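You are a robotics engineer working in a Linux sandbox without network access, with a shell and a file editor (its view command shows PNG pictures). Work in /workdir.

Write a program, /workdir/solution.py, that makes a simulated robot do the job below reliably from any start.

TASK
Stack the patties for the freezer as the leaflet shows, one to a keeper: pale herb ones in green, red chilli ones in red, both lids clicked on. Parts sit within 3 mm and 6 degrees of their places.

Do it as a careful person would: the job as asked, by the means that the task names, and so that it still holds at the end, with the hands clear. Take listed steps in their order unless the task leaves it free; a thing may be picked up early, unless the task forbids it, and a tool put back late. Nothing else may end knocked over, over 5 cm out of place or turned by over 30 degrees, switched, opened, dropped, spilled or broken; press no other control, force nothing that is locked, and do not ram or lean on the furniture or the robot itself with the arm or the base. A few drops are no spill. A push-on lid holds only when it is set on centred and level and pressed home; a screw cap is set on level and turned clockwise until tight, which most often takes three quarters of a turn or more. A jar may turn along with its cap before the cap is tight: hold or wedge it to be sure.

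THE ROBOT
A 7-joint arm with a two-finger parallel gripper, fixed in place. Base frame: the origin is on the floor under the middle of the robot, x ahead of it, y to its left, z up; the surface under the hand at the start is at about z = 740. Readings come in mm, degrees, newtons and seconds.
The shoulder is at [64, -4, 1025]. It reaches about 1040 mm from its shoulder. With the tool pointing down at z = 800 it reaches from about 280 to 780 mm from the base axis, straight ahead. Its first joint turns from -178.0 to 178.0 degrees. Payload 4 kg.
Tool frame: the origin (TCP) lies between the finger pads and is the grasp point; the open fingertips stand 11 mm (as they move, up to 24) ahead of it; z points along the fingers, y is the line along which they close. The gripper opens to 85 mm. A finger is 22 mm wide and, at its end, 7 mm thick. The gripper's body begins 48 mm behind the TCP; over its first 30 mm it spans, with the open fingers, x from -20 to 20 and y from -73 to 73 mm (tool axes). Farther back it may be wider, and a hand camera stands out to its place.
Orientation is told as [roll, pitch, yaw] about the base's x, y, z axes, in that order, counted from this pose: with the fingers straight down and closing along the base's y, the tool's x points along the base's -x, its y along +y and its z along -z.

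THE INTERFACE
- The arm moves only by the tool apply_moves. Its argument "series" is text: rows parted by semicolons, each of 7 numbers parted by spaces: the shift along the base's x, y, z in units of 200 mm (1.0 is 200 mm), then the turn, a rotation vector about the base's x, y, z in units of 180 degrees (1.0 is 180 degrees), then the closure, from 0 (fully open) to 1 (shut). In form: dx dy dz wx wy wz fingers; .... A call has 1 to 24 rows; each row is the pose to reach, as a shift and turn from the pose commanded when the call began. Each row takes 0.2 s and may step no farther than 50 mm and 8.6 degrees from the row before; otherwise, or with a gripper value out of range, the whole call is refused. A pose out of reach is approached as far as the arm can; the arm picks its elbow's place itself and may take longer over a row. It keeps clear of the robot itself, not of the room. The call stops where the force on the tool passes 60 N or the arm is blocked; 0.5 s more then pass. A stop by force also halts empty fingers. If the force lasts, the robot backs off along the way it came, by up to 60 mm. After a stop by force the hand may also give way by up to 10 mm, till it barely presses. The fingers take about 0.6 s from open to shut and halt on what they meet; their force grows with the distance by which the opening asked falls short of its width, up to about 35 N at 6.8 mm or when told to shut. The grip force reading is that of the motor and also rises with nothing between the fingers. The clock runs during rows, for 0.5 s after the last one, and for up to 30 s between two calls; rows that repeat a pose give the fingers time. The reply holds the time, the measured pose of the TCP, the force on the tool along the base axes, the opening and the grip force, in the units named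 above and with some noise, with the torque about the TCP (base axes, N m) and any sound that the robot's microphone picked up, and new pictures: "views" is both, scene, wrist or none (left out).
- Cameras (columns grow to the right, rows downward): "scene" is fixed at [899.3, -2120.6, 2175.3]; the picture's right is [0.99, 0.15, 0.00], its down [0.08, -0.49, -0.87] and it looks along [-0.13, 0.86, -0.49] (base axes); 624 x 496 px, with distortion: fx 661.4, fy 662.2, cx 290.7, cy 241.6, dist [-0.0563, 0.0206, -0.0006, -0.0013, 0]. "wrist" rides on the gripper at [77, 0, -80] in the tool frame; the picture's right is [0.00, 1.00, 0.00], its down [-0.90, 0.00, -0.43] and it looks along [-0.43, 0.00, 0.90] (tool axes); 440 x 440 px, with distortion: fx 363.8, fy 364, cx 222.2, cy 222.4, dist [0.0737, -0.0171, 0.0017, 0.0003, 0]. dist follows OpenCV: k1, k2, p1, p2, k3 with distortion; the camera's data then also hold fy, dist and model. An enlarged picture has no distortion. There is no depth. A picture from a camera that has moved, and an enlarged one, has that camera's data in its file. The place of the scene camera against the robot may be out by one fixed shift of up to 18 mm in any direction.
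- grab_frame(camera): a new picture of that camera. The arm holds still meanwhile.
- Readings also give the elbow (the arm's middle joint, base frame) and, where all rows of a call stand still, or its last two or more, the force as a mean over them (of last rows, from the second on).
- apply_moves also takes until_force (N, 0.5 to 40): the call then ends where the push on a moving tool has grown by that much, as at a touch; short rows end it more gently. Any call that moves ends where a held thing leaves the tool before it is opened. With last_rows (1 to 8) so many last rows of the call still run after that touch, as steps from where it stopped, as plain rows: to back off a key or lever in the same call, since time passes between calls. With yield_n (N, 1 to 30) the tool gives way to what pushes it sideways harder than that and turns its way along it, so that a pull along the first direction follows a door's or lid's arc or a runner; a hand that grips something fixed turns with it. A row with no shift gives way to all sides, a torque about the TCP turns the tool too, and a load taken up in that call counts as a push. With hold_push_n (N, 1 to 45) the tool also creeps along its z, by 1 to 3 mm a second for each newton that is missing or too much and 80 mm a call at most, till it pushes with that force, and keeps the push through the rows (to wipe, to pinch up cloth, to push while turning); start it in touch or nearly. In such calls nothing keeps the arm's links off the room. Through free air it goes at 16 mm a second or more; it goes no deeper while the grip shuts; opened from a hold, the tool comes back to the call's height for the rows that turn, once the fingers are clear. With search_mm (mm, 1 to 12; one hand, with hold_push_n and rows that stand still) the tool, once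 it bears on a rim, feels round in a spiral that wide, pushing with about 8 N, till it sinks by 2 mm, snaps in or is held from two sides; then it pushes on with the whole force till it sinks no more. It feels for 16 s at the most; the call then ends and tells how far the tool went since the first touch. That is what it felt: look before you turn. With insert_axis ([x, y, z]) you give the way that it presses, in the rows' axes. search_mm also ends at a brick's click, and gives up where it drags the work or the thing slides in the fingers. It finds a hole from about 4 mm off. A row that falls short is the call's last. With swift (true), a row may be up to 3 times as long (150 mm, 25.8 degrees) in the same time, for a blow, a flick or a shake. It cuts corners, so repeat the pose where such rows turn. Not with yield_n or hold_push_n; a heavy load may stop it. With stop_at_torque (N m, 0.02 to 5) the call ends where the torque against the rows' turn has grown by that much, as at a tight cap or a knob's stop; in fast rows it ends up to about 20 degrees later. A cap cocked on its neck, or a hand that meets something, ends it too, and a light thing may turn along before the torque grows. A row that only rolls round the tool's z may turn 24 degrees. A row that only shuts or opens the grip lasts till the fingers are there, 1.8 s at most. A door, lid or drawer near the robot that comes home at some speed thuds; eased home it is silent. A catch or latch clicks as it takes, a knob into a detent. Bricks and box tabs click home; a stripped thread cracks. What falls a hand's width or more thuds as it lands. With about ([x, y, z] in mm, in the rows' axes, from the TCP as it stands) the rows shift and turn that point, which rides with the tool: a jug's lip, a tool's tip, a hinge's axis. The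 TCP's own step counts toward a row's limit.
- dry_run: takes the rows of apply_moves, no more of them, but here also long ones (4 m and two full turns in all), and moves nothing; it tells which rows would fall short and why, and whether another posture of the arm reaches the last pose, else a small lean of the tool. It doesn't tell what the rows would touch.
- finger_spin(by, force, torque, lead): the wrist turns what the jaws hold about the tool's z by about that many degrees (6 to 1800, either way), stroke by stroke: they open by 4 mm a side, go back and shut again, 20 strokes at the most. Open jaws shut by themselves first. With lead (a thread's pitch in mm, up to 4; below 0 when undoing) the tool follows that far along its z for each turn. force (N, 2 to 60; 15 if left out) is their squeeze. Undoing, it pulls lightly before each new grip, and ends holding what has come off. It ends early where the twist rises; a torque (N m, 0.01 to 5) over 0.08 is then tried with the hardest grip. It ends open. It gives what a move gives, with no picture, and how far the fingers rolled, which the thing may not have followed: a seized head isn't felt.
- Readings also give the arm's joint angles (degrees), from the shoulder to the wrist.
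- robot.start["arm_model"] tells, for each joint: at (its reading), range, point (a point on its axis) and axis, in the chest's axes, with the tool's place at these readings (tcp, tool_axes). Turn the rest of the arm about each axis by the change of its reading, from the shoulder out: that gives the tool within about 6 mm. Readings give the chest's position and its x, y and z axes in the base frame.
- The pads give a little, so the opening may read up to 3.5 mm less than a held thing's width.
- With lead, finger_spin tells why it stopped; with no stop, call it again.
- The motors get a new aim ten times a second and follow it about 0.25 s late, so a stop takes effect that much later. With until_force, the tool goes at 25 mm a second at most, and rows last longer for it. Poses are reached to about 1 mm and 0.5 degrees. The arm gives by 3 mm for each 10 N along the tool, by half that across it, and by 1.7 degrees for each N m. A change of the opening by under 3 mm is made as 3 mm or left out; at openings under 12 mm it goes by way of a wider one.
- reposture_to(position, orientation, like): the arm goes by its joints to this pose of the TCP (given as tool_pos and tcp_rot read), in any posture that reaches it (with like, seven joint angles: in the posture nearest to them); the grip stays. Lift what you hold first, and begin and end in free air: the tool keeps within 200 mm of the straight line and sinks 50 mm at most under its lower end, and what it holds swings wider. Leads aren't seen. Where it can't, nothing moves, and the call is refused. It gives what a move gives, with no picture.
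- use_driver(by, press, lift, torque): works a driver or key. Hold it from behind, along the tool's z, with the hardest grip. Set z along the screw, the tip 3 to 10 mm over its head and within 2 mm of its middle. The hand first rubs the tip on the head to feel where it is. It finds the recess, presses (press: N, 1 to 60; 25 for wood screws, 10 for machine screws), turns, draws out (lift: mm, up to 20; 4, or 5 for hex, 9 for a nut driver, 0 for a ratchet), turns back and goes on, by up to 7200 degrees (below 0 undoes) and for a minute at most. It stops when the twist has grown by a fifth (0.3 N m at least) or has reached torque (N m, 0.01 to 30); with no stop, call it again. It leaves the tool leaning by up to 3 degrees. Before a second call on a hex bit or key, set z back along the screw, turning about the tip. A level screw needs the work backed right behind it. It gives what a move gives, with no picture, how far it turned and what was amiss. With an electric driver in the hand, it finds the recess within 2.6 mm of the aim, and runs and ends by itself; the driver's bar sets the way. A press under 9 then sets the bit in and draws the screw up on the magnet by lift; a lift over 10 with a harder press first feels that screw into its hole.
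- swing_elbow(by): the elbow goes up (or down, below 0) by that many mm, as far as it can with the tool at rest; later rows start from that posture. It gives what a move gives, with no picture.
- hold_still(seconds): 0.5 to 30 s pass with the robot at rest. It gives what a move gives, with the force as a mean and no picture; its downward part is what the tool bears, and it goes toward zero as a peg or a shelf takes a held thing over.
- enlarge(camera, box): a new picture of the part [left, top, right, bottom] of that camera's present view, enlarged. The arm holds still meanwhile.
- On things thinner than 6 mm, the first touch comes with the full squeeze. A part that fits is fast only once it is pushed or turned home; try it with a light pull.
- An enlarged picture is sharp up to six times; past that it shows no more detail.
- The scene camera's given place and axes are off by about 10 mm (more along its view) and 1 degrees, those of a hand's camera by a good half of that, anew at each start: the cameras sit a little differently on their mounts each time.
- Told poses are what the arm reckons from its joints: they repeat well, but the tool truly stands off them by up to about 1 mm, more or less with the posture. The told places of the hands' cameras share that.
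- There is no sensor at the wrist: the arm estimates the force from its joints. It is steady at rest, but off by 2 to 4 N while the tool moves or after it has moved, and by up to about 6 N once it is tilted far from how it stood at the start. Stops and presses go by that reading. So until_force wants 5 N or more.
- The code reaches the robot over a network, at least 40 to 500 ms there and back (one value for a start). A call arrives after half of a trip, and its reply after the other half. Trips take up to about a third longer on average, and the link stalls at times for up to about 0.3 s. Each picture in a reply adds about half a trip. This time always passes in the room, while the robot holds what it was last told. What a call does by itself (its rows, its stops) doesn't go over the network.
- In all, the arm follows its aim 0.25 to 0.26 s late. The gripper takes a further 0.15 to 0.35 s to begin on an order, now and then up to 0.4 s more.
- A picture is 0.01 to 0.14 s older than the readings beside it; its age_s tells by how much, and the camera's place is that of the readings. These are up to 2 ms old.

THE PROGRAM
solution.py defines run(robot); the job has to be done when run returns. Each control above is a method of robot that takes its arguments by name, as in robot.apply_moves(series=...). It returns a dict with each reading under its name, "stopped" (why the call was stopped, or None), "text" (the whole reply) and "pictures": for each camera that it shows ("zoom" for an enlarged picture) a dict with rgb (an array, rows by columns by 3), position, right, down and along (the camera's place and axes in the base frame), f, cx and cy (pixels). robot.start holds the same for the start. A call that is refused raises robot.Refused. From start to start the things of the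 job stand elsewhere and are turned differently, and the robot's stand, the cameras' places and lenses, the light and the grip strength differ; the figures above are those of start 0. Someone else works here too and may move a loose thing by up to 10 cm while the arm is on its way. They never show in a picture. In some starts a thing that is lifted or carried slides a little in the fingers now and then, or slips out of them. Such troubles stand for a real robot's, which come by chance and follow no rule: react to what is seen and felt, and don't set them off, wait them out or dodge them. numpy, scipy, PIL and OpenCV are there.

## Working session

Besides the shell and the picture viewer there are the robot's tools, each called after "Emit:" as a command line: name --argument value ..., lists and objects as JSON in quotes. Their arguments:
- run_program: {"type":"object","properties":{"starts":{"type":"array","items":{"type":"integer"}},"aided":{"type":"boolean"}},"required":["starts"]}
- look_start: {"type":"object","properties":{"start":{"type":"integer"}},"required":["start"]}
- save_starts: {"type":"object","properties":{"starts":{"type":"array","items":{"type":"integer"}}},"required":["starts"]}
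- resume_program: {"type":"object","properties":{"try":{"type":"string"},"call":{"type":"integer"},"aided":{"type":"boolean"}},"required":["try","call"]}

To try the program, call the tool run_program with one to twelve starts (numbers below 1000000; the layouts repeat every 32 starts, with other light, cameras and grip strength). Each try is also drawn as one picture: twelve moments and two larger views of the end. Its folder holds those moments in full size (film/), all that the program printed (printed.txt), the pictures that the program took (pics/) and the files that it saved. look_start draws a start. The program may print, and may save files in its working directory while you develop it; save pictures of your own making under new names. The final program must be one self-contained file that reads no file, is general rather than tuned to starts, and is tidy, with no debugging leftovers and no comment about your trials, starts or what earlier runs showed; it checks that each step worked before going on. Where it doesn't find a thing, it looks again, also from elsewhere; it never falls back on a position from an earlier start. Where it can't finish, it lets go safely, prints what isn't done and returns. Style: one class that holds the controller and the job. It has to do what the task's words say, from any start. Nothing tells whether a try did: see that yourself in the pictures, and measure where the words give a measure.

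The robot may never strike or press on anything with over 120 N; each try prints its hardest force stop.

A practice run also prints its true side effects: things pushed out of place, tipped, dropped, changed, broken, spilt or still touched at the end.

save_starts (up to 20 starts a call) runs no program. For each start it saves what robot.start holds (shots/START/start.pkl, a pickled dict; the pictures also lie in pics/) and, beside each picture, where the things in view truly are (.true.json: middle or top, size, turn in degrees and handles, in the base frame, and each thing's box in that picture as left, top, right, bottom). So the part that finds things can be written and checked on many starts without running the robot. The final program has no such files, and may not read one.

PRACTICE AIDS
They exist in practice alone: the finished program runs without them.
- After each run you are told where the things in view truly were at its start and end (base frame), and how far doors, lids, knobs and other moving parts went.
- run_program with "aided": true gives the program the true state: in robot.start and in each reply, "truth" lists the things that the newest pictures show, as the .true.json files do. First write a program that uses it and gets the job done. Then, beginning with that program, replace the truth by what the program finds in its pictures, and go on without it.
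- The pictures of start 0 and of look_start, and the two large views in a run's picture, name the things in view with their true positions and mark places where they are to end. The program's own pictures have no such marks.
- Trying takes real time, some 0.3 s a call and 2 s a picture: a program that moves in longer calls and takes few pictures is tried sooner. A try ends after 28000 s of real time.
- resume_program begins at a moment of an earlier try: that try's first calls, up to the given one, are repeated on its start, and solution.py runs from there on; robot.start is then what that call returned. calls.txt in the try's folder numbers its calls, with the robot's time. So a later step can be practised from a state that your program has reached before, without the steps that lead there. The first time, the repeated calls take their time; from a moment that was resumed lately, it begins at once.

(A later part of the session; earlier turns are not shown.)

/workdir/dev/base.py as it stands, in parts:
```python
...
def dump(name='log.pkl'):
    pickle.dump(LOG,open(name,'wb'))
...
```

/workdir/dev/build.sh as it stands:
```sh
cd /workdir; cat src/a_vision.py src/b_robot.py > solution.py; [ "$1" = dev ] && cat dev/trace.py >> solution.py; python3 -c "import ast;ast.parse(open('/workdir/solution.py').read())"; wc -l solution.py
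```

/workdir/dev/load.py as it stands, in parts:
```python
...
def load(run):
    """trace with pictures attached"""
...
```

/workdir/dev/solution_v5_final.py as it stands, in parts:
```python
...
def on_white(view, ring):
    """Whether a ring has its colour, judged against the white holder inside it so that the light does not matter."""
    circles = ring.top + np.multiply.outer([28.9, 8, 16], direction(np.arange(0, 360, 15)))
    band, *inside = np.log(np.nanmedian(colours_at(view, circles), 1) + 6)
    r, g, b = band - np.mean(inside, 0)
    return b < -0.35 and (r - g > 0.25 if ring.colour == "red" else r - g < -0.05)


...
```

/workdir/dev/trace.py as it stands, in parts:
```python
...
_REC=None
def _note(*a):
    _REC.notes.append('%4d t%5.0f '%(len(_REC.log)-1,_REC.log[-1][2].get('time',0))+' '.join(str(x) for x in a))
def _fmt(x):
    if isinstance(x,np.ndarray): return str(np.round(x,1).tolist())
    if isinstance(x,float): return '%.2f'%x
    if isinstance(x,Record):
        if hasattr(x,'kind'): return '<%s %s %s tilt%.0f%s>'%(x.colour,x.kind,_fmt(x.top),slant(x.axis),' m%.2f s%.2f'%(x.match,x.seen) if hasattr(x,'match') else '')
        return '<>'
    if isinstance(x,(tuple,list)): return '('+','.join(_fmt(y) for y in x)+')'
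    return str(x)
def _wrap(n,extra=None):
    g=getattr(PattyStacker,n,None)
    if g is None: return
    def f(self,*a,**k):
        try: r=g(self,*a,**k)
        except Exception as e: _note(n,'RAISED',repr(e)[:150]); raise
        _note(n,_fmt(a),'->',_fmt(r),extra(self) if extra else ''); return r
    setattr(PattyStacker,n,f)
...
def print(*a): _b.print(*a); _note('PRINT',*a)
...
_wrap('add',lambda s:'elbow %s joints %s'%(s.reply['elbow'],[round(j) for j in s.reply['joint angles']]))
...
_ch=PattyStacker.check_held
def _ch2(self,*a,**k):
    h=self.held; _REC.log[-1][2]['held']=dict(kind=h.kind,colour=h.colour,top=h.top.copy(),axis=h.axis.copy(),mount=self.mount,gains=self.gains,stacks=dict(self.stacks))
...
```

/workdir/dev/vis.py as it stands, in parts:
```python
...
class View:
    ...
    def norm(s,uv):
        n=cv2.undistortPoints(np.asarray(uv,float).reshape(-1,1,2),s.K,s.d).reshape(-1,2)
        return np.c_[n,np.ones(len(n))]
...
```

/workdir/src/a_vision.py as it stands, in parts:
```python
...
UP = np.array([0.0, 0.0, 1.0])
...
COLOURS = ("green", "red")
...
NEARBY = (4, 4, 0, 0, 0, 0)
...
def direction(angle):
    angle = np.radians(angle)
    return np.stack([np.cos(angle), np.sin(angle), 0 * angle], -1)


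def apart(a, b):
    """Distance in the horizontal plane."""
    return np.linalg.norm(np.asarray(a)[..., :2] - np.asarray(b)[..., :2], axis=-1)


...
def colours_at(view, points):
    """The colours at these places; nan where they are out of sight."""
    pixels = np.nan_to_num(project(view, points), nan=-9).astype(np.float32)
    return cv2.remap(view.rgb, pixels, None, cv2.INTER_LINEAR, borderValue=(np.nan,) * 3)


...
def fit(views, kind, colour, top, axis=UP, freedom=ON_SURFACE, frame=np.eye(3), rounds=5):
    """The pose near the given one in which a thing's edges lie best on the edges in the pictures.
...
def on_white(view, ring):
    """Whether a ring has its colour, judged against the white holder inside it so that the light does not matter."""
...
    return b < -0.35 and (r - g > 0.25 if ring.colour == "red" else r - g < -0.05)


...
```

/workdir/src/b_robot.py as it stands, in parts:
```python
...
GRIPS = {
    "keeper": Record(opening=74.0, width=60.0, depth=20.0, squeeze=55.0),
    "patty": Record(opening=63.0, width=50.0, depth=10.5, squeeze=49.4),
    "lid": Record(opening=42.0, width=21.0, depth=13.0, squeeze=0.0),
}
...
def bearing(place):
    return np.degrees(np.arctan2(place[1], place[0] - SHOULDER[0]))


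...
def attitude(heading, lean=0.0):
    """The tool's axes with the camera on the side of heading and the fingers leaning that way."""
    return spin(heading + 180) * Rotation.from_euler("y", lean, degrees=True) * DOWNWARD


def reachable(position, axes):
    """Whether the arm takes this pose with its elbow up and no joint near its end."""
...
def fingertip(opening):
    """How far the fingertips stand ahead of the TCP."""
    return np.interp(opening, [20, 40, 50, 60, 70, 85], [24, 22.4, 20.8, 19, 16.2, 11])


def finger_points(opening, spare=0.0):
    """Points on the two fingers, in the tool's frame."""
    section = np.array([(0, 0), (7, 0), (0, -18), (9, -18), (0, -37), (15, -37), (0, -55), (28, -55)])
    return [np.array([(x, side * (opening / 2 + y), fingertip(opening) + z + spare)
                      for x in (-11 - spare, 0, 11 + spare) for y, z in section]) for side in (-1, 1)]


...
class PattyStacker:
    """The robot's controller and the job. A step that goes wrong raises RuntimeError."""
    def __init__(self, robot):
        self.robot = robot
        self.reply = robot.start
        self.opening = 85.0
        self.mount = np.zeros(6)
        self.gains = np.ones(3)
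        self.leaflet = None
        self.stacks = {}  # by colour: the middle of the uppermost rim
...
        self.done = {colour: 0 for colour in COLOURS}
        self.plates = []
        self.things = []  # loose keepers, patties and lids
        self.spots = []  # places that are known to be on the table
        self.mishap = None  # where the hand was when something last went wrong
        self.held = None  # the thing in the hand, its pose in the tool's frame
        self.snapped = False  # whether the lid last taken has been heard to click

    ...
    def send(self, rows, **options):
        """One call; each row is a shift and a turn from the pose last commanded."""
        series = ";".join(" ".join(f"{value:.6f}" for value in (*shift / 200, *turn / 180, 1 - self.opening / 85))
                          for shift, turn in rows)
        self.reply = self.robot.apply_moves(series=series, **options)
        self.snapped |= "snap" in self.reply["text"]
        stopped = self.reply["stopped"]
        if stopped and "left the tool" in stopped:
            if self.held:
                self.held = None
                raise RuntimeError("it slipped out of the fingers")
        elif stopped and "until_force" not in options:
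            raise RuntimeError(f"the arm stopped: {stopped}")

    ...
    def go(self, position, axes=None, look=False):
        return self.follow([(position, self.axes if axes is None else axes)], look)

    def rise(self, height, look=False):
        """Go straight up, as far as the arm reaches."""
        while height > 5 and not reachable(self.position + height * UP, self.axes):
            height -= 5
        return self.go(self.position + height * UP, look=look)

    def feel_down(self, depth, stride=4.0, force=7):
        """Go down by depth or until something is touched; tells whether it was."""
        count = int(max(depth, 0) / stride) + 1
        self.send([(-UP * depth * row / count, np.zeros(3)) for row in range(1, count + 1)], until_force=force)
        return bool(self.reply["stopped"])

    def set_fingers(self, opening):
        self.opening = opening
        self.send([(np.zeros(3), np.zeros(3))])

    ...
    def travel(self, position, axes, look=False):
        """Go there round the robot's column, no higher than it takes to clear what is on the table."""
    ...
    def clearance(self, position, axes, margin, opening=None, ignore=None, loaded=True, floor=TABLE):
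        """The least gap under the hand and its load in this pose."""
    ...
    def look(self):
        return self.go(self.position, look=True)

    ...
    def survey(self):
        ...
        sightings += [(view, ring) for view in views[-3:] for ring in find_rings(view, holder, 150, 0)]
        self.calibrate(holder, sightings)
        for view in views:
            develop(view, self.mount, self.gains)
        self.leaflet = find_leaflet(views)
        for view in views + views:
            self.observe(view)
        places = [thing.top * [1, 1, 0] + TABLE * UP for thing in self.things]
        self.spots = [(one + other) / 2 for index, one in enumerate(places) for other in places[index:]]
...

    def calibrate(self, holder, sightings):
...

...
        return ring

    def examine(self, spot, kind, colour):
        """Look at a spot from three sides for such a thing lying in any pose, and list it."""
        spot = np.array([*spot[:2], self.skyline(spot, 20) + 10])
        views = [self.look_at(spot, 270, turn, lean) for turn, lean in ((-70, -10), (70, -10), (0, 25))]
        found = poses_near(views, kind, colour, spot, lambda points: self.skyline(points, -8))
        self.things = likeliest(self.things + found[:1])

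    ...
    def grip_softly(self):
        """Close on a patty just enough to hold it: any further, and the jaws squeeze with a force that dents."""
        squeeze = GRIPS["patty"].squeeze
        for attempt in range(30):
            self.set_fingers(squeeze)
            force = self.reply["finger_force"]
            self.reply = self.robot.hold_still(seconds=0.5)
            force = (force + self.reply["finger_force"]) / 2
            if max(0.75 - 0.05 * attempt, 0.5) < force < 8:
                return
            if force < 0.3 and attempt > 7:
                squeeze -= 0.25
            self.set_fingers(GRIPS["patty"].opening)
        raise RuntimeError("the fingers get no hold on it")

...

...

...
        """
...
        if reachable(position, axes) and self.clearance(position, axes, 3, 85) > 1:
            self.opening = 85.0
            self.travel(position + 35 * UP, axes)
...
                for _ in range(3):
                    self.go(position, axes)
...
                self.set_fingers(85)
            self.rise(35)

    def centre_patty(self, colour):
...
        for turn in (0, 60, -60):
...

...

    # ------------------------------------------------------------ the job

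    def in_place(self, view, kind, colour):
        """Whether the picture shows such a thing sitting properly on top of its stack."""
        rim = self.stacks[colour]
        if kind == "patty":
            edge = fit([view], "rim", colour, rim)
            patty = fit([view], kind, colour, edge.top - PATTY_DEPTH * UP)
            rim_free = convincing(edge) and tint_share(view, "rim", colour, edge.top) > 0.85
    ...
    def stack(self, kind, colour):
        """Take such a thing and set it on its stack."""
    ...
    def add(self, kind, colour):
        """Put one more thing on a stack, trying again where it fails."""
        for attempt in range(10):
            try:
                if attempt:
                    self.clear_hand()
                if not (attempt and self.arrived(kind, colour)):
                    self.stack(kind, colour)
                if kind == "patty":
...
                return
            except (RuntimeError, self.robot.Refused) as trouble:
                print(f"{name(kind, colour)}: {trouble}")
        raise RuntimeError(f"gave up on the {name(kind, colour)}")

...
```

```bash
cd /workdir; python3 - <<'E'
p='src/a_vision.py'; s=open(p).read()
old='''    circles = ring.top + np.multiply.outer([28.9, 8, 16], direction(np.arange(0, 360, 15)))
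    band, *inside = np.log(np.nanmedian(colours_at(view, circles), 1) + 6)
    r, g, b = band - np.mean(inside, 0)
'''
new='''    circles = ring.top + np.multiply.outer([28.9, 18], direction(np.arange(0, 360, 15)))
    band, inside = np.log(np.nanmedian(colours_at(view, circles), 1) + 6)
    r, g, b = band - inside
'''
assert old in s; open(p,'w').write(s.replace(old,new))
p='src/b_robot.py'; s=open(p).read()
def rep(old,new):
    global s
    assert s.count(old)==1,old; s=s.replace(old,new)
rep('''        self.done = {colour: 0 for colour in COLOURS}
''','''        self.rings = {}  # by colour: the middle of the holder's ring
        self.done = {colour: 0 for colour in COLOURS}
''')
rep('''        self.spots = [(one + other) / 2 for index, one in enumerate(places) for other in places[index:]]
''','''        self.spots = [(one + other) / 2 for index, one in enumerate(places) for other in places[index:]]
        self.rings = {colour: self.plumb(colour) for colour in COLOURS}
''')
rep('''    def examine(self, spot, kind, colour):
''','''    def plumb(self, colour):
        """A ring's exact middle: with the hand right over it, the errors of two opposite views cancel."""
        ring = self.stacks[colour]
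        for turns in ((-90, 90), (-120, 60), (-60, 120)):
            poses = [(ring + 60 * UP, attitude(bearing(ring) + turn)) for turn in turns]
            if all(reachable(*pose) and self.clearance(*pose, 10) > 10 for pose in poses):
                fits = [fit([self.travel(*pose, look=True)], "ring", colour, ring, freedom=NEARBY) for pose in poses]
                if all(map(convincing, fits)):
                    return (fits[0].top + fits[1].top) / 2
        return ring

    def examine(self, spot, kind, colour):
''')
a=s.index('    def centre_patty(self, colour):'); b=s.index('    # ------------------------------------------------------------ the job')
s=s[:a]+'''    def pinch(self, place, width, turn, force):
        """Close the fingertips to this width at place and open them again, which centres what is between them.

        force is the touch that ends their way down.
        """
        leans = [lean for lean in range(0, 43, 6) if reachable(place + 60 * UP, attitude(bearing(place), lean))]
        axes = attitude(bearing(place) + turn, min(leans, default=42))
        tips = axes.apply(np.concatenate(finger_points(width)))
        position = place - axes.apply([0, 0, fingertip(width)]) * [1, 1, 0] - tips[:, 2].min() * UP
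        if reachable(position, axes) and self.clearance(position, axes, 3, 85) > 1:
            self.opening = 85.0
            self.travel(position + 35 * UP, axes)
            if not self.feel_down(35, force=force):
                for _ in range(3):
                    self.go(position, axes)
                self.set_fingers(width)
                self.set_fingers(85)
            self.rise(35)

    def centre_patty(self, colour):
        """Pinch just over the rim from three sides, so that a patty caught on it drops in."""
        for turn in (0, 60, -60):
            self.pinch(self.stacks[colour] + 2 * UP, 54, turn, force=5)

    def centre_keeper(self, colour):
        """Bring the uppermost keeper right over its ring, or the play at each rim would add up."""
        rim, ring, grip = self.stacks[colour], self.rings[colour], GRIPS["keeper"]
        if apart(rim, ring) < 4:  # otherwise the holder has been moved since the ring was measured
            for turn in (-45, 45):
                self.pinch(np.array([*ring[:2], rim[2] - grip.depth]), grip.squeeze, turn, force=11)

'''+s[b:]
rep('''                    self.stack(kind, colour)
                return
''','''                    self.stack(kind, colour)
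                if kind == "patty":
                    self.centre_keeper(colour)
                return
''')
open(p,'w').write(s)
p='dev/trace.py'; s=open(p).read()
rep('''_ch=PattyStacker.check_held
''','''_wrap('plumb')
_sf=PattyStacker.set_fingers
_pi=PattyStacker.pinch
def _pi2(self,place,width,turn,force):
    n=len(_REC.log); _pi(self,place,width,turn,force)
    L=[r for _,_,r in _REC.log[n:]]; v=self.look()
    T=[t['centre'] for t in self.reply.get('truth') or [] if 'holder' not in t['name'] and apart(t['centre'],place)<8]
    _note('pinch',_fmt(place),turn,[(_fmt((np.array(r['tool_pos'])-place)[:2]),r['grip_width']) for r in L[-7:-1]],L[-3]['contact_force'] if len(L)>3 else None,sorted(T,key=lambda c:c[2]))
if hasattr(PattyStacker,'pinch'): PattyStacker.pinch=_pi2
_ch=PattyStacker.check_held
''')
open(p,'w').write(s)
E
sh dev/build.sh dev
```

```text
1366 solution.py
```

Emit:
run_program --starts '[248,224,5,9]' --aided true

```text
start 248: the program ran to its end; ended at 808 s after 385 calls; force stops 0; side effects: none; picture: runs/047_start248/film.png
truly, at the start (base frame, mm): keeper holder middle [491.0, 312.0, 749.0], turned 37.0 degrees; green keeper middle [299.0, 305.0, 758.0], turned 136.0 degrees; herb patty middle [225.0, 416.0, 749.0], turned -43.0 degrees; green keeper middle [199.0, 323.0, 758.0], turned -143.0 degrees; herb patty middle [458.0, 495.0, 749.0], turned 106.0 degrees; green keeper middle [99.0, 545.0, 758.0], turned -132.0 degrees; herb patty middle [520.0, 571.0, 749.0], turned 140.0 degrees; red keeper middle [568.0, -81.0, 758.0], turned -49.0 degrees; chilli patty middle [493.0, 94.0, 749.0], turned 129.0 degrees; red keeper middle [564.0, 35.0, 758.0], turned 127.0 degrees; chilli patty middle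 [739.0, 89.0, 754.0], turned 139.0 degrees; red keeper middle [729.0, -155.0, 758.0], turned -150.0 degrees; chilli patty middle [625.0, 251.0, 749.0], turned 131.0 degrees; green lid middle [352.0, 211.0, 752.0], turned 31.0 degrees; red lid middle [536.0, 174.0, 752.0], turned 151.0 degrees; patty plate middle [711.0, 113.0, 747.0], turned 142.0 degrees
truly, at the end (base frame, mm): keeper holder middle [491.0, 312.0, 749.0], turned 37.0 degrees; green keeper middle [444.0, 285.0, 770.0], turned 119.0 degrees; green keeper middle [444.0, 285.0, 800.0], turned -174.0 degrees; green keeper middle [444.0, 285.0, 830.0], turned -180.0 degrees; red keeper middle [531.0, 350.0, 800.0], turned -54.0 degrees; red keeper middle [531.0, 351.0, 770.0], turned 110.0 degrees; red keeper middle [531.0, 350.0, 830.0], turned -152.0 degrees; green lid middle [444.0, 285.0, 854.0], turned 66.0 degrees; red lid middle [531.0, 350.0, 854.0], turned 117.0 degrees
Both stacks are filled and closed.

start 224: the program ran to its end; ended at 731 s after 389 calls; force stops 0; side effects: none; picture: runs/047_start224/film.png
truly, at the start (base frame, mm): keeper holder middle [601.0, 324.0, 749.0], turned -133.0 degrees; green keeper middle [338.0, 328.0, 758.0], turned 135.0 degrees; herb patty middle [473.0, 662.0, 749.0], turned 123.0 degrees; green keeper middle [348.0, 218.0, 758.0], turned 43.0 degrees; herb patty middle [264.0, 604.0, 749.0], turned -171.0 degrees; green keeper middle [197.0, 451.0, 758.0], turned -16.0 degrees; herb patty middle [428.0, 351.0, 749.0], turned 115.0 degrees; red keeper middle [553.0, 59.0, 758.0], turned 141.0 degrees; chilli patty middle [902.0, 182.0, 749.0], turned 114.0 degrees; red keeper middle [621.0, -38.0, 758.0],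 turned 14.0 degrees; chilli patty middle [814.0, -72.0, 749.0], turned -174.0 degrees; red keeper middle [708.0, -108.0, 758.0], turned -156.0 degrees; chilli patty middle [618.0, 180.0, 749.0], turned 158.0 degrees; green lid middle [518.0, 160.0, 752.0], turned 45.0 degrees; red lid middle [448.0, 118.0, 752.0], turned 139.0 degrees; patty plate middle [412.0, 471.0, 747.0], turned 138.0 degrees
truly, at the end (base frame, mm): keeper holder middle [601.0, 324.0, 749.0], turned -133.0 degrees; green keeper middle [645.0, 359.0, 770.0], turned 83.0 degrees; green keeper middle [644.0, 360.0, 800.0], turned 5.0 degrees; green keeper middle [644.0, 360.0, 830.0], turned -93.0 degrees; red keeper middle [570.0, 279.0, 770.0], turned 163.0 degrees; red keeper middle [570.0, 279.0, 800.0], turned 47.0 degrees; red keeper middle [570.0, 278.0, 830.0], turned -118.0 degrees; green lid middle [644.0, 360.0, 854.0], turned 23.0 degrees; red lid middle [570.0, 278.0, 854.0], turned 150.0 degrees
Both stacks are filled and closed.

start 5: the program ran to its end; ended at 929 s after 461 calls; force stops 0; side effects: ke chilli patty0 broken; picture: runs/047_start5/film.png
truly, at the start (base frame, mm): keeper holder middle [624.0, 305.0, 749.0], turned 135.0 degrees; green keeper middle [443.0, 341.0, 758.0], turned -142.0 degrees; herb patty middle [498.0, 525.0, 754.0], turned 131.0 degrees; green keeper middle [380.0, 277.0, 758.0], turned 53.0 degrees; herb patty middle [415.0, 634.0, 749.0], turned 29.0 degrees; green keeper middle [344.0, 374.0, 758.0], turned 114.0 degrees; herb patty middle [284.0, 561.0, 749.0], turned -143.0 degrees; chilli patty middle [797.0, 281.0, 749.0], turned 130.0 degrees; red keeper middle [909.0, -82.0, 758.0], turned -118.0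 degrees; chilli patty middle [955.0, 26.0, 749.0], turned 58.0 degrees; red keeper middle [779.0, -43.0, 758.0], turned 143.0 degrees; chilli patty middle [710.0, 7.0, 749.0], turned 133.0 degrees; green lid middle [469.0, 216.0, 752.0], turned 112.0 degrees; red lid middle [567.0, 153.0, 752.0], turned -131.0 degrees; patty plate middle [508.0, 502.0, 747.0], turned 137.0 degrees
truly, at the end (base frame, mm): keeper holder middle [624.0, 306.0, 749.0], turned 135.0 degrees; green keeper middle [658.0, 262.0, 770.0], turned -160.0 degrees; red keeper middle [580.0, 339.0, 770.0], turned -178.0 degrees; red keeper middle [580.0, 340.0, 830.0], turned -79.0 degrees; red keeper middle [580.0, 340.0, 800.0], turned 179.0 degrees; green lid middle [658.0, 263.0, 854.0], turned 108.0 degrees; red lid middle [580.0, 340.0, 854.0], turned -115.0 degrees
chilli patty: it is no longer held properly
Both stacks are filled and closed.

start 9: the program ran to its end; ended at 738 s after 407 calls; force stops 0; side effects: none; picture: runs/047_start9/film.png
truly, at the start (base frame, mm): keeper holder middle [458.0, 347.0, 749.0], turned -43.0 degrees; green keeper middle [567.0, 410.0, 758.0], turned 9.0 degrees; herb patty middle [322.0, 441.0, 749.0], turned -34.0 degrees; green keeper middle [507.0, 489.0, 758.0], turned 145.0 degrees; herb patty middle [324.0, 620.0, 754.0], turned 119.0 degrees; green keeper middle [314.0, 299.0, 758.0], turned -95.0 degrees; herb patty middle [109.0, 638.0, 749.0], turned 125.0 degrees; red keeper middle [403.0, 222.0, 758.0], turned 93.0 degrees; chilli patty middle [648.0, -15.0, 749.0], turned -103.0 degrees; red keeper middle [570.0, 119.0, 758.0], turned 137.0 degrees; chilli patty middle [825.0, 197.0, 749.0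], turned 65.0 degrees; red keeper middle [467.0, 103.0, 758.0], turned 40.0 degrees; chilli patty middle [612.0, 214.0, 754.0], turned -118.0 degrees; green lid middle [146.0, 468.0, 752.0], turned -12.0 degrees; red lid middle [233.0, 403.0, 752.0], turned 171.0 degrees; patty plate middle [305.0, 588.0, 747.0], turned 141.0 degrees
truly, at the end (base frame, mm): keeper holder middle [458.0, 347.0, 749.0], turned -43.0 degrees; green keeper middle [424.0, 390.0, 830.0], turned 14.0 degrees; green keeper middle [424.0, 390.0, 770.0], turned 146.0 degrees; green keeper middle [424.0, 391.0, 800.0], turned -98.0 degrees; red keeper middle [504.0, 315.0, 770.0], turned 92.0 degrees; red keeper middle [504.0, 315.0, 800.0], turned 160.0 degrees; red keeper middle [503.0, 315.0, 830.0], turned 62.0 degrees; green lid middle [424.0, 390.0, 854.0], turned -45.0 degrees; red lid middle [503.0, 315.0, 854.0], turned 140.0 degrees
Both stacks are filled and closed.
```

```bash
cd /workdir/dev; python3 t40.py 047; grep -h "pinch\|plumb" ../runs/047_start248/notes.txt ../runs/047_start5/notes.txt | tr -d "'" | cut -c1-330
```

```text
8
keeper-ring mean [[0.6, -0.45], [0.69, -0.08], [0.44, -0.2]] sd [[0.37, 0.51], [0.52, 0.98], [0.65, 1.01]] 
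    dist 50/90/100 [[0.9, 1.1, 1.1], [1.2, 1.7, 1.7], [1.8, 1.8, 1.8]] share>3 [0. 0. 0.]
keeper step mean [[0.09, 0.38], [-0.25, -0.12]] sd [[0.42, 0.65], [0.34, 0.43]] 
    dist 50/90/100 [[1.0, 0.0], [1.1, 1.0], [1.4, 1.0]] share>3 [0. 0.]
patty-ring mean [[0.75, -0.25], [0.56, -0.32], [0.77, -0.44]] sd [[0.81, 1.28], [0.83, 1.17], [0.85, 1.35]] 
    dist 50/90/100 [[1.1, 1.0, 1.0], [2.8, 2.3, 2.8], [2.9, 3.1, 3.8]] share>3 [0.   0.12 0.12]
patty-keeper mean [[0.16, 0.2], [-0.14, -0.25], [0.33, -0.24]] sd [[0.99, 1.3], [0.74, 0.93], [0.64, 0.9]] 
    dist 50/90/100 [[1.0, 1.2, 1.0], [2.3, 1.4, 1.7], [3.2, 1.4, 2.2]] share>3 [0.12 0.   0.  ]
patty tilt max [0 0 0] z [770. 800. 831.] [770. 800. 831.] holder moved [0. 1. 0.]
  18 t   86 plumb (green) -> [442.5, 285.1, 758.0] 
  22 t  101 plumb (red) -> [530.4, 351.4, 758.0] 
  81 t  222 pinch [442.5, 285.1, 768.0] -45 [([-0.1, 0.4], 85.1), ([0.5, -0.2], 85.1), ([-0.3, 0.1], 85.1), ([-0.3, 0.2], 85.1), ([-0.2, 0.1], 59.6), ([-0.2, 0.1], 85.1)] [2.0, 0.7, -0.3] [[444.0, 285.0, 770.0], [442.0, 285.0, 770.0]]
  90 t  237 pinch [442.5, 285.1, 768.0] 45 [([0.2, 0.2], 85.1), ([0.1, 0.5], 85.1), ([-0.7, -0.4], 85.1), ([0.8, -0.1], 85.1), ([0.6, 0.2], 59.6), ([0.5, 0.1], 85.1)] [0.8, 1.1, 0.1] [[444.0, 285.0, 770.0], [442.0, 285.0, 770.0]]
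 116 t  285 pinch [530.4, 351.4, 768.0] -45 [([0.0, -0.0], 85.1), ([-0.1, -0.0], 85.1), ([-0.1, -0.0], 85.1), ([-0.2, -0.0], 85.1), ([0.0, -0.2], 59.6), ([0.0, -0.2], 85.1)] [1.7, 1.9, 0.2] [[531.0, 351.0, 770.0], [532.0, 350.0, 770.0]]
 125 t  300 pinch [530.4, 351.4, 768.0] 45 [([0.1, -0.4], 85.1), ([-0.7, -0.1], 85.1), ([0.3, 0.1], 85.1), ([0.3, 0.2], 85.1), ([0.2, 0.3], 59.6), ([0.2, 0.3], 84.8)] [1.7, -0.3, 0.3] [[531.0, 351.0, 770.0], [533.0, 350.0, 770.0]]
 184 t  422 pinch [442.5, 285.1, 798.0] -45 [([0.0, -0.3], 85.1), ([0.2, -0.1], 85.1), ([0.1, -0.1], 85.1), ([0.1, -0.1], 85.1), ([0.1, -0.1], 59.1), ([0.1, -0.1], 85.1)] [2.3, -1.3, 1.5] [[443.0, 285.0, 770.0], [442.0, 285.0, 770.0], [443.0, 284.0, 800.0], [442.0, 285.0, 801.0]]
 193 t  438 pinch [442.5, 285.1, 798.0] 45 [([0.2, 0.3], 85.1), ([-0.5, -0.7], 85.1), ([0.2, 0.5], 85.1), ([0.2, 0.5], 85.1), ([0.2, 0.5], 59.1), ([0.2, 0.5], 85.1)] [2.0, 0.9, 0.4] [[444.0, 285.0, 770.0], [442.0, 285.0, 770.0], [443.0, 284.0, 800.0], [442.0, 285.0, 801.0]]
 219 t  486 pinch [530.4, 351.4, 798.0] -45 [([-0.2, 0.1], 85.1), ([-0.3, 0.2], 85.1), ([0.5, -0.6], 85.1), ([-0.3, 0.1], 85.1), ([-0.3, 0.2], 59.9), ([-0.3, 0.2], 85.1)] [1.6, 0.7, 0.6] [[531.0, 351.0, 770.0], [533.0, 351.0, 770.0], [532.0, 351.0, 800.0], [533.0, 350.0, 801.0]]
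 228 t  502 pinch [530.4, 351.4, 798.0] 45 [([0.5, -0.1], 85.1), ([-0.4, 0.6], 85.1), ([0.0, -1.1], 85.1), ([-0.3, 0.6], 85.1), ([-0.2, 0.6], 59.9), ([-0.1, 0.6], 85.1)] [1.4, -0.3, 0.9] [[531.0, 351.0, 770.0], [533.0, 351.0, 770.0], [531.0, 351.0, 800.0], [532.0, 350.0, 801.0]]
 294 t  639 pinch [442.5, 285.1, 828.0] -45 [([0.1, -0.0], 85.1), ([-0.2, 0.1], 85.1), ([0.1, -0.0], 85.1), ([0.0, -0.1], 85.1), ([0.2, -0.2], 59.1), ([0.3, -0.2], 85.1)] [1.7, -1.3, 0.1] [[444.0, 285.0, 770.0], [442.0, 285.0, 770.0], [442.0, 285.0, 800.0], [444.0, 284.0, 800.0], [444.0, 284.0, 830.0], [445.0, 285.0, 831.0]]
 303 t  654 pinch [442.5, 285.1, 828.0] 45 [([0.0, 0.7], 85.1), ([0.0, -0.1], 85.1), ([0.0, -0.1], 85.1), ([0.1, -0.4], 85.1), ([0.1, -0.4], 59.1), ([0.1, -0.4], 85.1)] [1.1, 0.4, 2.2] [[444.0, 285.0, 770.0], [442.0, 285.0, 770.0], [442.0, 285.0, 800.0], [443.0, 284.0, 800.0], [443.0, 285.0, 830.0], [444.0, 285.0, 831.0]]
 330 t  705 pinch [530.4, 351.4, 828.0] -45 [([-0.1, 0.2], 85.1), ([0.2, 0.3], 85.1), ([0.1, 0.2], 85.1), ([-0.5, -0.5], 85.1), ([-0.5, -0.5], 59.1), ([-0.5, -0.5], 85.1)] [1.1, -0.3, 1.9] [[531.0, 351.0, 770.0], [533.0, 351.0, 770.0], [531.0, 351.0, 800.0], [532.0, 350.0, 800.0], [531.0, 350.0, 830.0], [533.0, 350.0, 831.0]]
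 339 t  720 pinch [530.4, 351.4, 828.0] 45 [([-0.2, -0.1], 85.1), ([-0.2, -0.1], 85.1), ([-0.2, -0.1], 85.1), ([0.2, 0.3], 85.1), ([0.2, -0.0], 59.1), ([0.2, -0.0], 85.1)] [0.8, 0.9, 0.3] [[531.0, 351.0, 770.0], [533.0, 351.0, 770.0], [531.0, 351.0, 800.0], [532.0, 350.0, 800.0], [531.0, 350.0, 830.0], [533.0, 350.0, 831.0]]
  18 t   84 plumb (green) -> [657.3, 262.3, 758.0] 
  22 t   98 plumb (red) -> [579.0, 339.5, 758.0] 
  81 t  216 pinch [657.3, 262.3, 768.0] -45 [([0.0, 0.0], 85.3), ([0.1, 0.2], 85.3), ([0.0, 0.1], 85.3), ([0.0, -0.5], 85.3), ([0.0, -0.5], 59.8), ([0.0, -0.4], 84.7)] [0.4, 0.6, 0.0] [[659.0, 261.0, 770.0], [658.0, 261.0, 770.0]]
  90 t  232 pinch [657.3, 262.3, 768.0] 45 [([-0.2, 0.0], 84.7), ([-0.2, 0.0], 84.7), ([0.3, -0.4], 84.7), ([-0.5, 0.2], 84.7), ([-0.2, -0.1], 59.5), ([-0.2, -0.1], 84.7)] [0.9, 0.7, -0.5] [[657.0, 262.0, 770.0], [657.0, 261.0, 770.0]]
 195 t  418 pinch [579.0, 339.5, 768.0] -45 [([-0.0, 0.2], 85.3), ([0.1, 0.2], 85.3), ([-0.4, -0.5], 85.3), ([0.1, 0.1], 85.3), ([0.2, 0.0], 59.2), ([0.2, 0.0], 85.3)] [0.4, 2.3, 0.2] [[579.0, 339.0, 770.0], [578.0, 342.0, 770.0]]
 204 t  433 pinch [579.0, 339.5, 768.0] 45 [([-0.8, 0.2], 85.3), ([0.5, 0.2], 85.3), ([0.1, -0.5], 85.3), ([0.1, 0.3], 85.3), ([0.2, 0.2], 59.2), ([0.2, 0.2], 85.3)] [0.4, 0.7, -1.3] [[579.0, 339.0, 770.0], [578.0, 342.0, 770.0]]
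 264 t  555 pinch [657.3, 262.3, 798.0] -45 [([0.1, -0.3], 85.3), ([0.0, -0.4], 85.3), ([-0.1, 0.5], 85.3), ([-0.1, -0.5], 85.3), ([0.0, -0.5], 58.8), ([-0.1, -0.5], 85.3)] [-1.1, 0.5, 2.9] [[658.0, 262.0, 770.0], [658.0, 261.0, 770.0], [657.0, 262.0, 800.0], [657.0, 261.0, 801.0]]
 273 t  570 pinch [657.3, 262.3, 798.0] 45 [([0.8, 0.1], 85.3), ([0.1, -0.2], 85.3), ([0.0, -0.2], 85.3), ([-0.1, 0.0], 85.3), ([-0.5, 0.4], 58.8), ([-0.5, 0.4], 85.3)] [0.7, 0.7, -0.8] [[658.0, 262.0, 770.0], [658.0, 261.0, 770.0], [657.0, 262.0, 800.0], [656.0, 261.0, 801.0]]
 300 t  620 pinch [579.0, 339.5, 798.0] -45 [([-0.0, 0.1], 85.3), ([0.2, 0.1], 85.3), ([0.2, 0.0], 85.3), ([0.2, 0.0], 85.3), ([-0.1, -0.3], 58.8), ([-0.6, -0.6], 85.3)] [0.5, 0.9, 0.2] [[579.0, 339.0, 770.0], [579.0, 339.0, 800.0], [578.0, 339.0, 801.0]]
 309 t  636 pinch [579.0, 339.5, 798.0] 45 [([0.1, -0.4], 85.3), ([-0.6, 0.2], 85.3), ([0.7, 0.4], 85.3), ([-0.5, -0.2], 85.3), ([-0.4, -0.1], 58.8), ([-0.4, -0.3], 85.3)] [-0.1, 0.4, 0.9] [[579.0, 339.0, 770.0], [579.0, 339.0, 800.0], [578.0, 339.0, 801.0]]
 369 t  760 pinch [657.3, 262.3, 828.0] -45 [([-0.1, 0.1], 85.3), ([-0.1, 0.0], 85.3), ([0.2, 0.1], 85.3), ([0.0, 0.1], 85.3), ([0.1, 0.2], 59.5), ([0.1, 0.2], 85.3)] [1.2, 0.8, -1.2] [[658.0, 262.0, 770.0], [658.0, 261.0, 770.0], [657.0, 262.0, 800.0], [656.0, 261.0, 800.0], [657.0, 262.0, 830.0], [657.0, 261.0, 831.0]]
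 378 t  775 pinch [657.3, 262.3, 828.0] 45 [([0.3, 0.0], 85.3), ([0.3, -0.1], 85.3), ([0.3, -0.1], 85.3), ([-0.1, -0.2], 85.3), ([0.0, -0.1], 59.5), ([0.0, -0.1], 85.3)] [0.0, 0.5, -1.3] [[658.0, 262.0, 770.0], [658.0, 261.0, 770.0], [657.0, 262.0, 800.0], [656.0, 261.0, 800.0], [658.0, 262.0, 830.0], [657.0, 261.0, 831.0]]
 405 t  828 pinch [579.0, 339.5, 828.0] -45 [([0.1, 0.2], 85.3), ([-0.1, 0.4], 85.3), ([0.1, -1.0], 85.3), ([-0.3, 0.5], 85.3), ([-0.2, 0.7], 59.8), ([-0.2, 0.6], 85.3)] [0.3, 0.2, 1.9] [[579.0, 339.0, 770.0], [580.0, 339.0, 800.0], [579.0, 339.0, 800.0], [580.0, 340.0, 830.0], [581.0, 340.0, 831.0]]
 414 t  844 pinch [579.0, 339.5, 828.0] 45 [([0.7, 0.0], 85.3), ([0.2, -0.2], 85.3), ([-0.3, 0.5], 85.3), ([0.7, -0.4], 85.3), ([0.7, -0.4], 59.8), ([0.7, -0.4], 85.3)] [0.2, 1.7, -1.2] [[579.0, 339.0, 770.0], [580.0, 339.0, 800.0], [579.0, 339.0, 800.0], [580.0, 340.0, 830.0], [581.0, 340.0, 831.0]]
```

```bash
cd /workdir; awk '$1>=90 && $1<=190' runs/047_start5/notes.txt | grep -v pinch | cut -c1-230; cat dev/show.py | head -30
```

```text
  90 t  232 add (patty,green) -> None elbow [403.9, 111.0, 1239.9] joints [19, 59, -13, 52, 12, 70, 39]
  91 t  235 plan_grasp (<red patty [795.9, 281.5, 759.0] tilt0 m1.00 s1.00>) -> (0,18) 
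  95 t  243 approach <red patty [796.1, 282.1, 759.0] tilt0 m1.00 s1.00> err [-0.9, 1.1, 0.5] tilt 0/0
  97 t  245 grip_softly () -> None asked 49.40 f0.0
  98 t  246 EVENT stopped in row 1: the held thing left the tool; the commanded pose is now the measured one [] [792.0, 281.0, 769.0] [0.0, 2.4, -0.7]
  99 t  247 check_held RAISED RuntimeError('it is no longer held properly')
  99 t  247 pick RAISED RuntimeError('it is no longer held properly')
  99 t  247 PRINT chilli patty: it is no longer held properly
 105 t  260 UNWIND [638.9, 95.6, 1120.6] [7, 25, -3, 64, 1, 74, 0] [9, 12, 0, 80, 0, 89, 0] [144.1, 8.1, 1437.1]
 105 t  260 stand_on_table () -> None 
 105 t  260 clear_hand () -> None 
 106 t  264 in_place (<>,patty,red) -> False 
 107 t  268 in_place (<>,patty,red) -> False 
 108 t  272 in_place (<>,patty,red) -> False 
 108 t  272 arrived (patty,red) -> False 
 113 t  293 examine ([638.8, 95.7, 767.6],patty,red) 
 115 t  301 search ('patty', 'red') calls 7 <red patty [953.7, 26.7, 759.0] tilt0 m1.00 s1.00> <red patty [708.3, 7.0, 759.0] tilt0 m1.00 s1.00> <red patty [796.2, 283.1, 759.0] tilt0 m1.00 s1.00>
 116 t  306 plan_grasp (<red patty [796.1, 282.7, 759.0] tilt0 m1.00 s1.00>) -> (0,18) 
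 120 t  314 approach <red patty [795.9, 284.6, 759.0] tilt0 m1.00 s1.00> err [-2.1, 1.6, 0.5] tilt 0/0
 176 t  386 grip_softly () -> None asked 47.15 f0.3
 178 t  389 check_held (<>) -> False w47.6 f0.5 err [-1.3, 1.3, -0.2] tilt 0/0
 178 t  389 pick (patty,red) -> True 
 178 t  389 plan_delivery ([578.8, 340.3, 788.0]) -> (0,0) 
 179 t  393 check_held (<>) -> False w47.6 f0.2 err [-1.5, 0.7, 0.3] tilt 0/0
 179 t  393 sight_rim (<>,red,50) -> 0.24 
 180 t  395 check_held (<>) -> False w47.6 f0.2 err [-1.6, 0.8, 0.1] tilt 0/0
 184 t  401 check_held (<>) -> False w47.6 f0.6 err [-2.3, 1.5, 0.5] tilt 0/0
 186 t  404 in_place (<>,patty,red) -> True 
import pickle,sys
L=pickle.load(open('/workdir/runs/%s/trace.pkl'%sys.argv[1],'rb'))
nm=sys.argv[4] if len(sys.argv)>4 else None
for i in range(int(sys.argv[2]),int(sys.argv[3])+1):
    k,kw,r=L[i]
    t=[(t['centre'],t['tilt']) for t in r.get('truth') or [] if t['name']==nm and abs(t['centre'][0]-r['tool_pos'][0])<60 and abs(t['centre'][1]-r['tool_pos'][1])<60]
    print(i,k,kw.get('series','').count(';')+1,kw.get('until_force',''),r['tool_pos'],r['tcp_rot'],r['contact_force'],r['grip_width'],r['finger_force'],(r['stopped'] or '')[:50],t)
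```

```bash
cd /workdir; python3 dev/show.py 047_start5 91 100 "chilli patty" | cut -c1-220; python3 dev/show.py 047_start5 117 178 "chilli patty" | cut -d' ' -f1,2,14-17 | tr '\n' ';' | sed 's/apply_moves/m/g; s/hold_still/h/g'; python3 - <<'E'
import cv2,numpy as np,glob
F=[f for f in sorted(glob.glob('/workdir/runs/047_start5/pics/*_wrist.png'))]
I=[int(f.split('/')[-1][:3]) for f in F]; print([i for i in I if 92<i<200])
sel=[f for f,i in zip(F,I) if 95<i<106 or 120<i<190][:10]
ims=[cv2.imread(f) for f in sel]
for im,f in zip(ims,sel): cv2.putText(im,f.split('/')[-1][:3],(4,20),0,0.7,(0,255,255),2)
ims+=[0*ims[0]]*(10-len(ims))
cv2.imwrite('/tmp/s.png',cv2.resize(np.vstack([np.hstack(ims[:5]),np.hstack(ims[5:])]),None,fx=.8,fy=.8))
E
```

```text
91 apply_moves 12  [752.3, 264.1, 897.9] [0.1, 20.0, -159.2] [-0.4, 1.6, -1.7] 84.7 0.1  [([797.0, 281.0, 749.0], 0)]
92 apply_moves 8  [791.5, 279.4, 818.6] [0.0, 17.8, -159.2] [-0.6, 1.9, -1.3] 62.9 0.0  [([797.0, 281.0, 749.0], 0)]
93 apply_moves 3  [792.2, 280.3, 787.6] [0.1, 18.1, -158.7] [-0.5, 3.6, -1.2] 62.9 0.2  [([797.0, 281.0, 749.0], 0)]
94 apply_moves 2  [792.1, 280.3, 787.1] [0.1, 18.1, -159.2] [-0.6, 3.5, -1.3] 62.9 0.0  [([797.0, 281.0, 749.0], 0)]
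95 apply_moves 5 7 [791.8, 280.2, 769.0] [0.1, 18.1, -159.3] [-1.0, 3.4, -0.5] 62.9 0.0  [([797.0, 281.0, 749.0], 0)]
96 apply_moves 1  [791.9, 281.0, 770.8] [0.2, 18.2, -159.3] [-1.7, 3.2, 1.7] 44.5 13.6  [([797.0, 282.0, 750.0], 0)]
97 hold_still 1  [792.0, 281.1, 768.9] [-0.1, 18.0, -159.3] [0.0, 2.5, -0.7] 49.3 0.0  [([798.0, 283.0, 749.0], 0)]
98 apply_moves 3  [792.0, 281.0, 769.0] [-0.1, 18.0, -159.3] [0.0, 2.4, -0.7] 49.3 0.1 stopped in row 1: the held thing left the tool; th [([798.0, 283.0, 749.0], 0)]
99 apply_moves 3  [792.0, 281.7, 794.1] [-0.1, 18.1, -159.3] [0.7, 0.4, -1.0] 49.3 0.1  [([798.0, 283.0, 749.0], 0)]
100 apply_moves 15  [638.9, 94.4, 791.5] [0.3, 18.0, -170.3] [0.1, 1.9, -1.9] 49.3 0.1  []
117 m 63.2 0.0  [([798.0,;118 m 63.2 0.0  [([798.0,;119 m 63.2 0.1  [([798.0,;120 m 63.2 0.0  [([798.0,;121 m 50.0 0.0  [([797.0,;122 h 50.0 0.1  [([797.0,;123 m 63.2 0.1  [([797.0,;124 m 50.0 0.1  [([797.0,;125 h 50.0 0.1  [([797.0,;126 m 63.2 0.0  [([797.0,;127 m 50.0 0.1  [([797.0,;128 h 50.0 0.0  [([797.0,;129 m 63.2 0.0  [([797.0,;130 m 50.0 0.1  [([797.0,;131 h 50.0 0.0  [([797.0,;132 m 63.2 0.1  [([797.0,;133 m 50.0 0.1  [([797.0,;134 h 50.0 0.0  [([797.0,;135 m 63.2 0.0  [([797.0,;136 m 50.0 0.1  [([797.0,;137 h 50.0 0.0  [([797.0,;138 m 63.2 0.1  [([797.0,;139 m 50.0 0.1  [([797.0,;140 h 50.0 0.1  [([797.0,;141 m 63.2 0.1  [([797.0,;142 m 50.0 0.0  [([797.0,;143 h 50.0 0.1  [([797.0,;144 m 63.2 0.0  [([797.0,;145 m 50.0 0.0  [([797.0,;146 h 50.0 0.1  [([797.0,;147 m 63.2 0.0  [([797.0,;148 m 49.3 0.1  [([797.0,;149 h 49.3 0.0  [([797.0,;150 m 63.2 0.0  [([797.0,;151 m 49.3 0.0  [([797.0,;152 h 49.3 0.1  [([797.0,;153 m 63.2 0.0  [([797.0,;154 m 49.3 0.1  [([797.0,;155 h 49.3 0.0  [([797.0,;156 m 63.2 0.0  [([797.0,;157 m 47.9 0.1  [([797.0,;158 h 47.9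 0.0  [([797.0,;159 m 63.2 0.0  [([797.0,;160 m 47.9 0.0  [([797.0,;161 h 47.9 0.1  [([797.0,;162 m 63.2 0.1  [([797.0,;163 m 47.9 0.1  [([797.0,;164 h 47.9 0.0  [([797.0,;165 m 63.2 0.1  [([797.0,;166 m 47.9 0.0  [([797.0,;167 h 47.9 0.0  [([797.0,;168 m 63.2 0.1  [([797.0,;169 m 47.9 0.1  [([797.0,;170 h 47.9 0.1  [([797.0,;171 m 63.2 0.0  [([797.0,;172 m 47.3 0.8  [([797.0,;173 h 47.3 0.1  [([797.0,;174 m 63.2 0.0  [([797.0,;175 m 47.6 0.8  [([797.0,;176 h 47.6 0.3  [([797.0,;177 m 47.6 0.1  [([797.0,;178 m 47.6 0.5  [([797.0,;[93, 95, 105, 116, 117, 118, 119, 125, 126, 134, 135, 137, 138, 139, 142, 143, 144, 145, 147, 148, 149]
```

View /tmp/s.png

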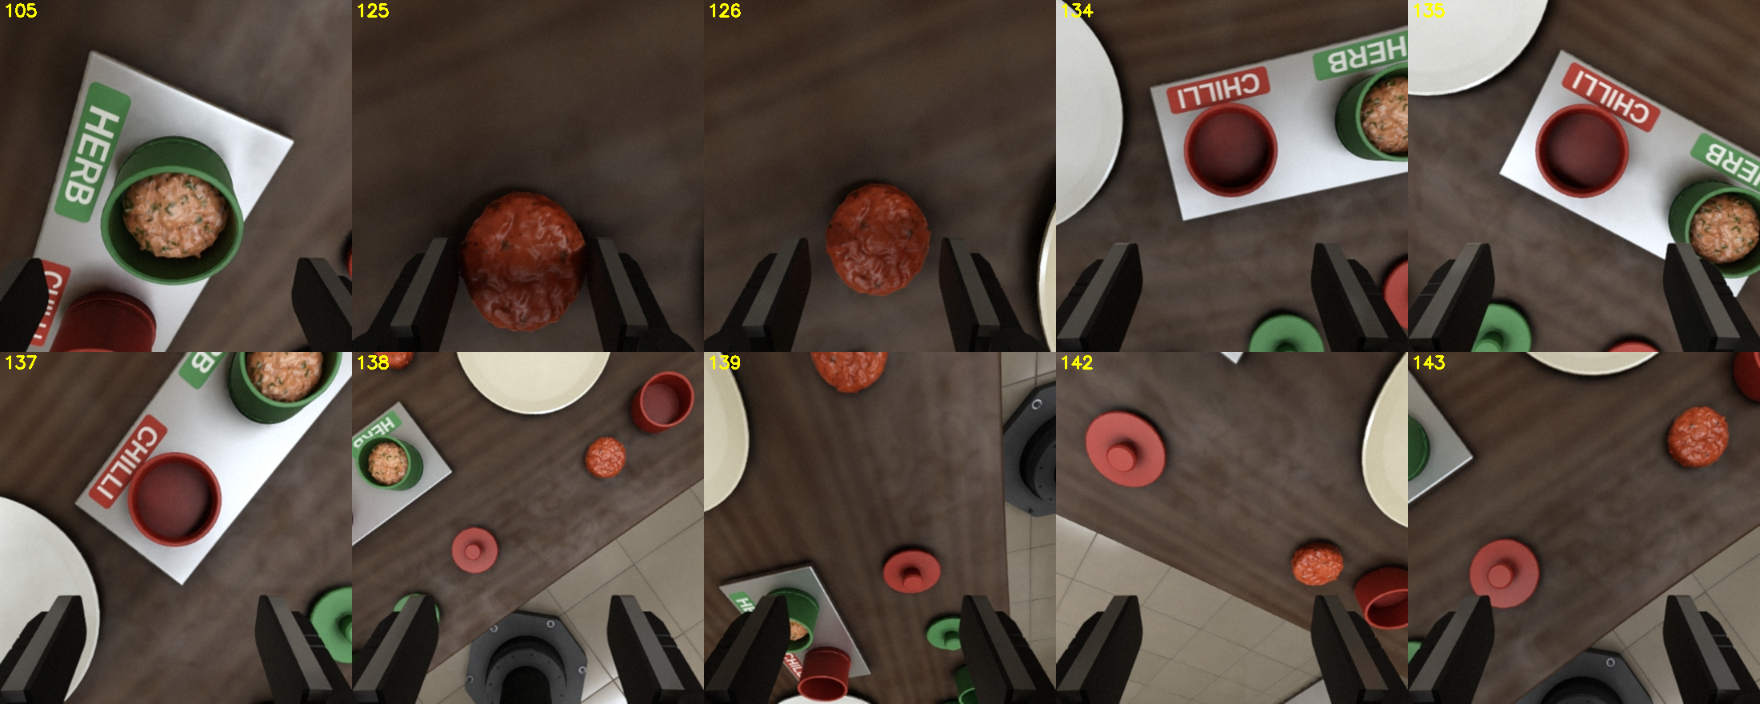

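```bash
cd /workdir/dev; cat > t45.py <<'E'
"""every closing on a patty in the recorded runs"""
import sys,glob,pickle,numpy as np
rows=[]
for f in sorted(glob.glob('/workdir/runs/*/trace.pkl')):
    run=f.split('/')[-2]; log=pickle.load(open(f,'rb')); prev=None
    for i in range(1,len(log)-1):
        k,kw,r=log[i]
        if k!='apply_moves' or ';' in kw['series']: continue
        v=[float(x) for x in kw['series'].split()]; ask=85*(1-v[6])
        if any(v[:6]) or not 40<ask<53.5 or log[i-1][2]['grip_width']<ask+3: continue
        T=[t for t in log[i-1][2].get('truth') or [] if t['name'].endswith(' patty') and np.linalg.norm(np.subtract(t['centre'],r['tool_pos']))<35]
        if not T: continue
        n=log[i+1][2]
        rows.append(dict(run=run,i=i,ask=round(ask,2),w=r['grip_width'],f=r['finger_force'],w2=n['grip_width'],f2=n['finger_force'],k2=log[i+1][0],dt=r['time']-log[i-1][2]['time'],name=T[0]['name'],rel=T[0]['yaw']-r['tcp_rot'][2],tilt=T[0]['tilt'],lean=r['tcp_rot'][1],c=T[0]['centre'],first=prev is None or i-prev>4,w0=log[i-1][2]['grip_width'])); prev=i
pickle.dump(rows,open('/tmp/t45.pkl','wb'))
print(len(rows))
for a in sorted({r['ask'] for r in rows}):
    X=[r for r in rows if r['ask']==a]; g=lambda k:np.array([r[k] for r in X])
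    print(a,len(X),'first',g('first').sum(),'w',np.percentile(g('w'),[0,10,50,90,100]).round(1),'f',np.percentile(g('f'),[0,10,50,90,100]).round(1),'hard',(g('f')>5).sum(),'dt',np.percentile(g('dt'),[10,50,90]).round(2))
for r in rows:
    if r['f']>4 or r['f2']>4: print(r['run'],r['i'],r['ask'],r['w'],r['f'],r['w2'],r['f2'],r['name'],'rel %.0f lean %.0f dt %.2f'%(r['rel']%180,r['lean'],r['dt']))
E
python3 t45.py | cut -c1-170 | head -70
```

```text
1307
47.15 2 first 0 w [47.3 47.3 47.4 47.6 47.6] f [0.8 0.8 0.8 0.8 0.8] hard 0 dt [1.3 1.3 1.3]
47.4 1 first 0 w [47.9 47.9 47.9 47.9 47.9] f [0.1 0.1 0.1 0.1 0.1] hard 0 dt [1.4 1.4 1.4]
47.65 2 first 0 w [47.6 47.6 47.8 47.9 47.9] f [0.  0.1 0.4 0.8 0.9] hard 0 dt [1.21 1.25 1.29]
47.9 4 first 0 w [47.9 47.9 48.2 48.4 48.4] f [0.1 0.1 0.2 0.6 0.7] hard 0 dt [1.2  1.3  1.54]
48.15 7 first 0 w [47.9 48.1 48.3 48.6 48.9] f [0.  0.1 0.5 1.3 1.5] hard 0 dt [1.26 1.4  1.44]
48.4 18 first 0 w [47.9 48.3 48.8 48.9 49.3] f [0.  0.  0.4 0.9 1.4] hard 0 dt [1.2 1.4 1.4]
48.65 34 first 0 w [48.3 48.8 48.8 49.3 49.3] f [0.  0.  0.2 0.9 1.3] hard 0 dt [1.3 1.4 1.5]
48.9 45 first 0 w [48.7 48.8 49.3 49.6 49.8] f [0.  0.  0.1 0.9 1.7] hard 0 dt [1.2 1.3 1.4]
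49.15 67 first 0 w [48.8 49.3 49.3 49.7 49.8] f [0.  0.  0.1 1.  1.8] hard 0 dt [1.2  1.3  1.44]
49.4 1127 first 493 w [44.5 49.3 49.9 50.  56.3] f [ 0.   0.   0.2  1.6 21.7] hard 5 dt [1.2 1.3 1.5]
030_start38 219 49.4 48.4 21.7 49.6 0.1 chilli patty rel 21 lean 0 dt 1.30
032_start36 135 49.4 47.6 18.9 49.7 1.8 herb patty rel 180 lean -0 dt 1.30
033_start67 138 49.4 46.8 19.5 50.0 0.2 chilli patty rel 71 lean 0 dt 1.40
034_start72 298 49.4 46.0 16.5 49.7 0.0 herb patty rel 158 lean -0 dt 1.40
047_start5 96 49.4 44.5 13.6 49.3 0.0 chilli patty rel 109 lean 18 dt 1.30
```

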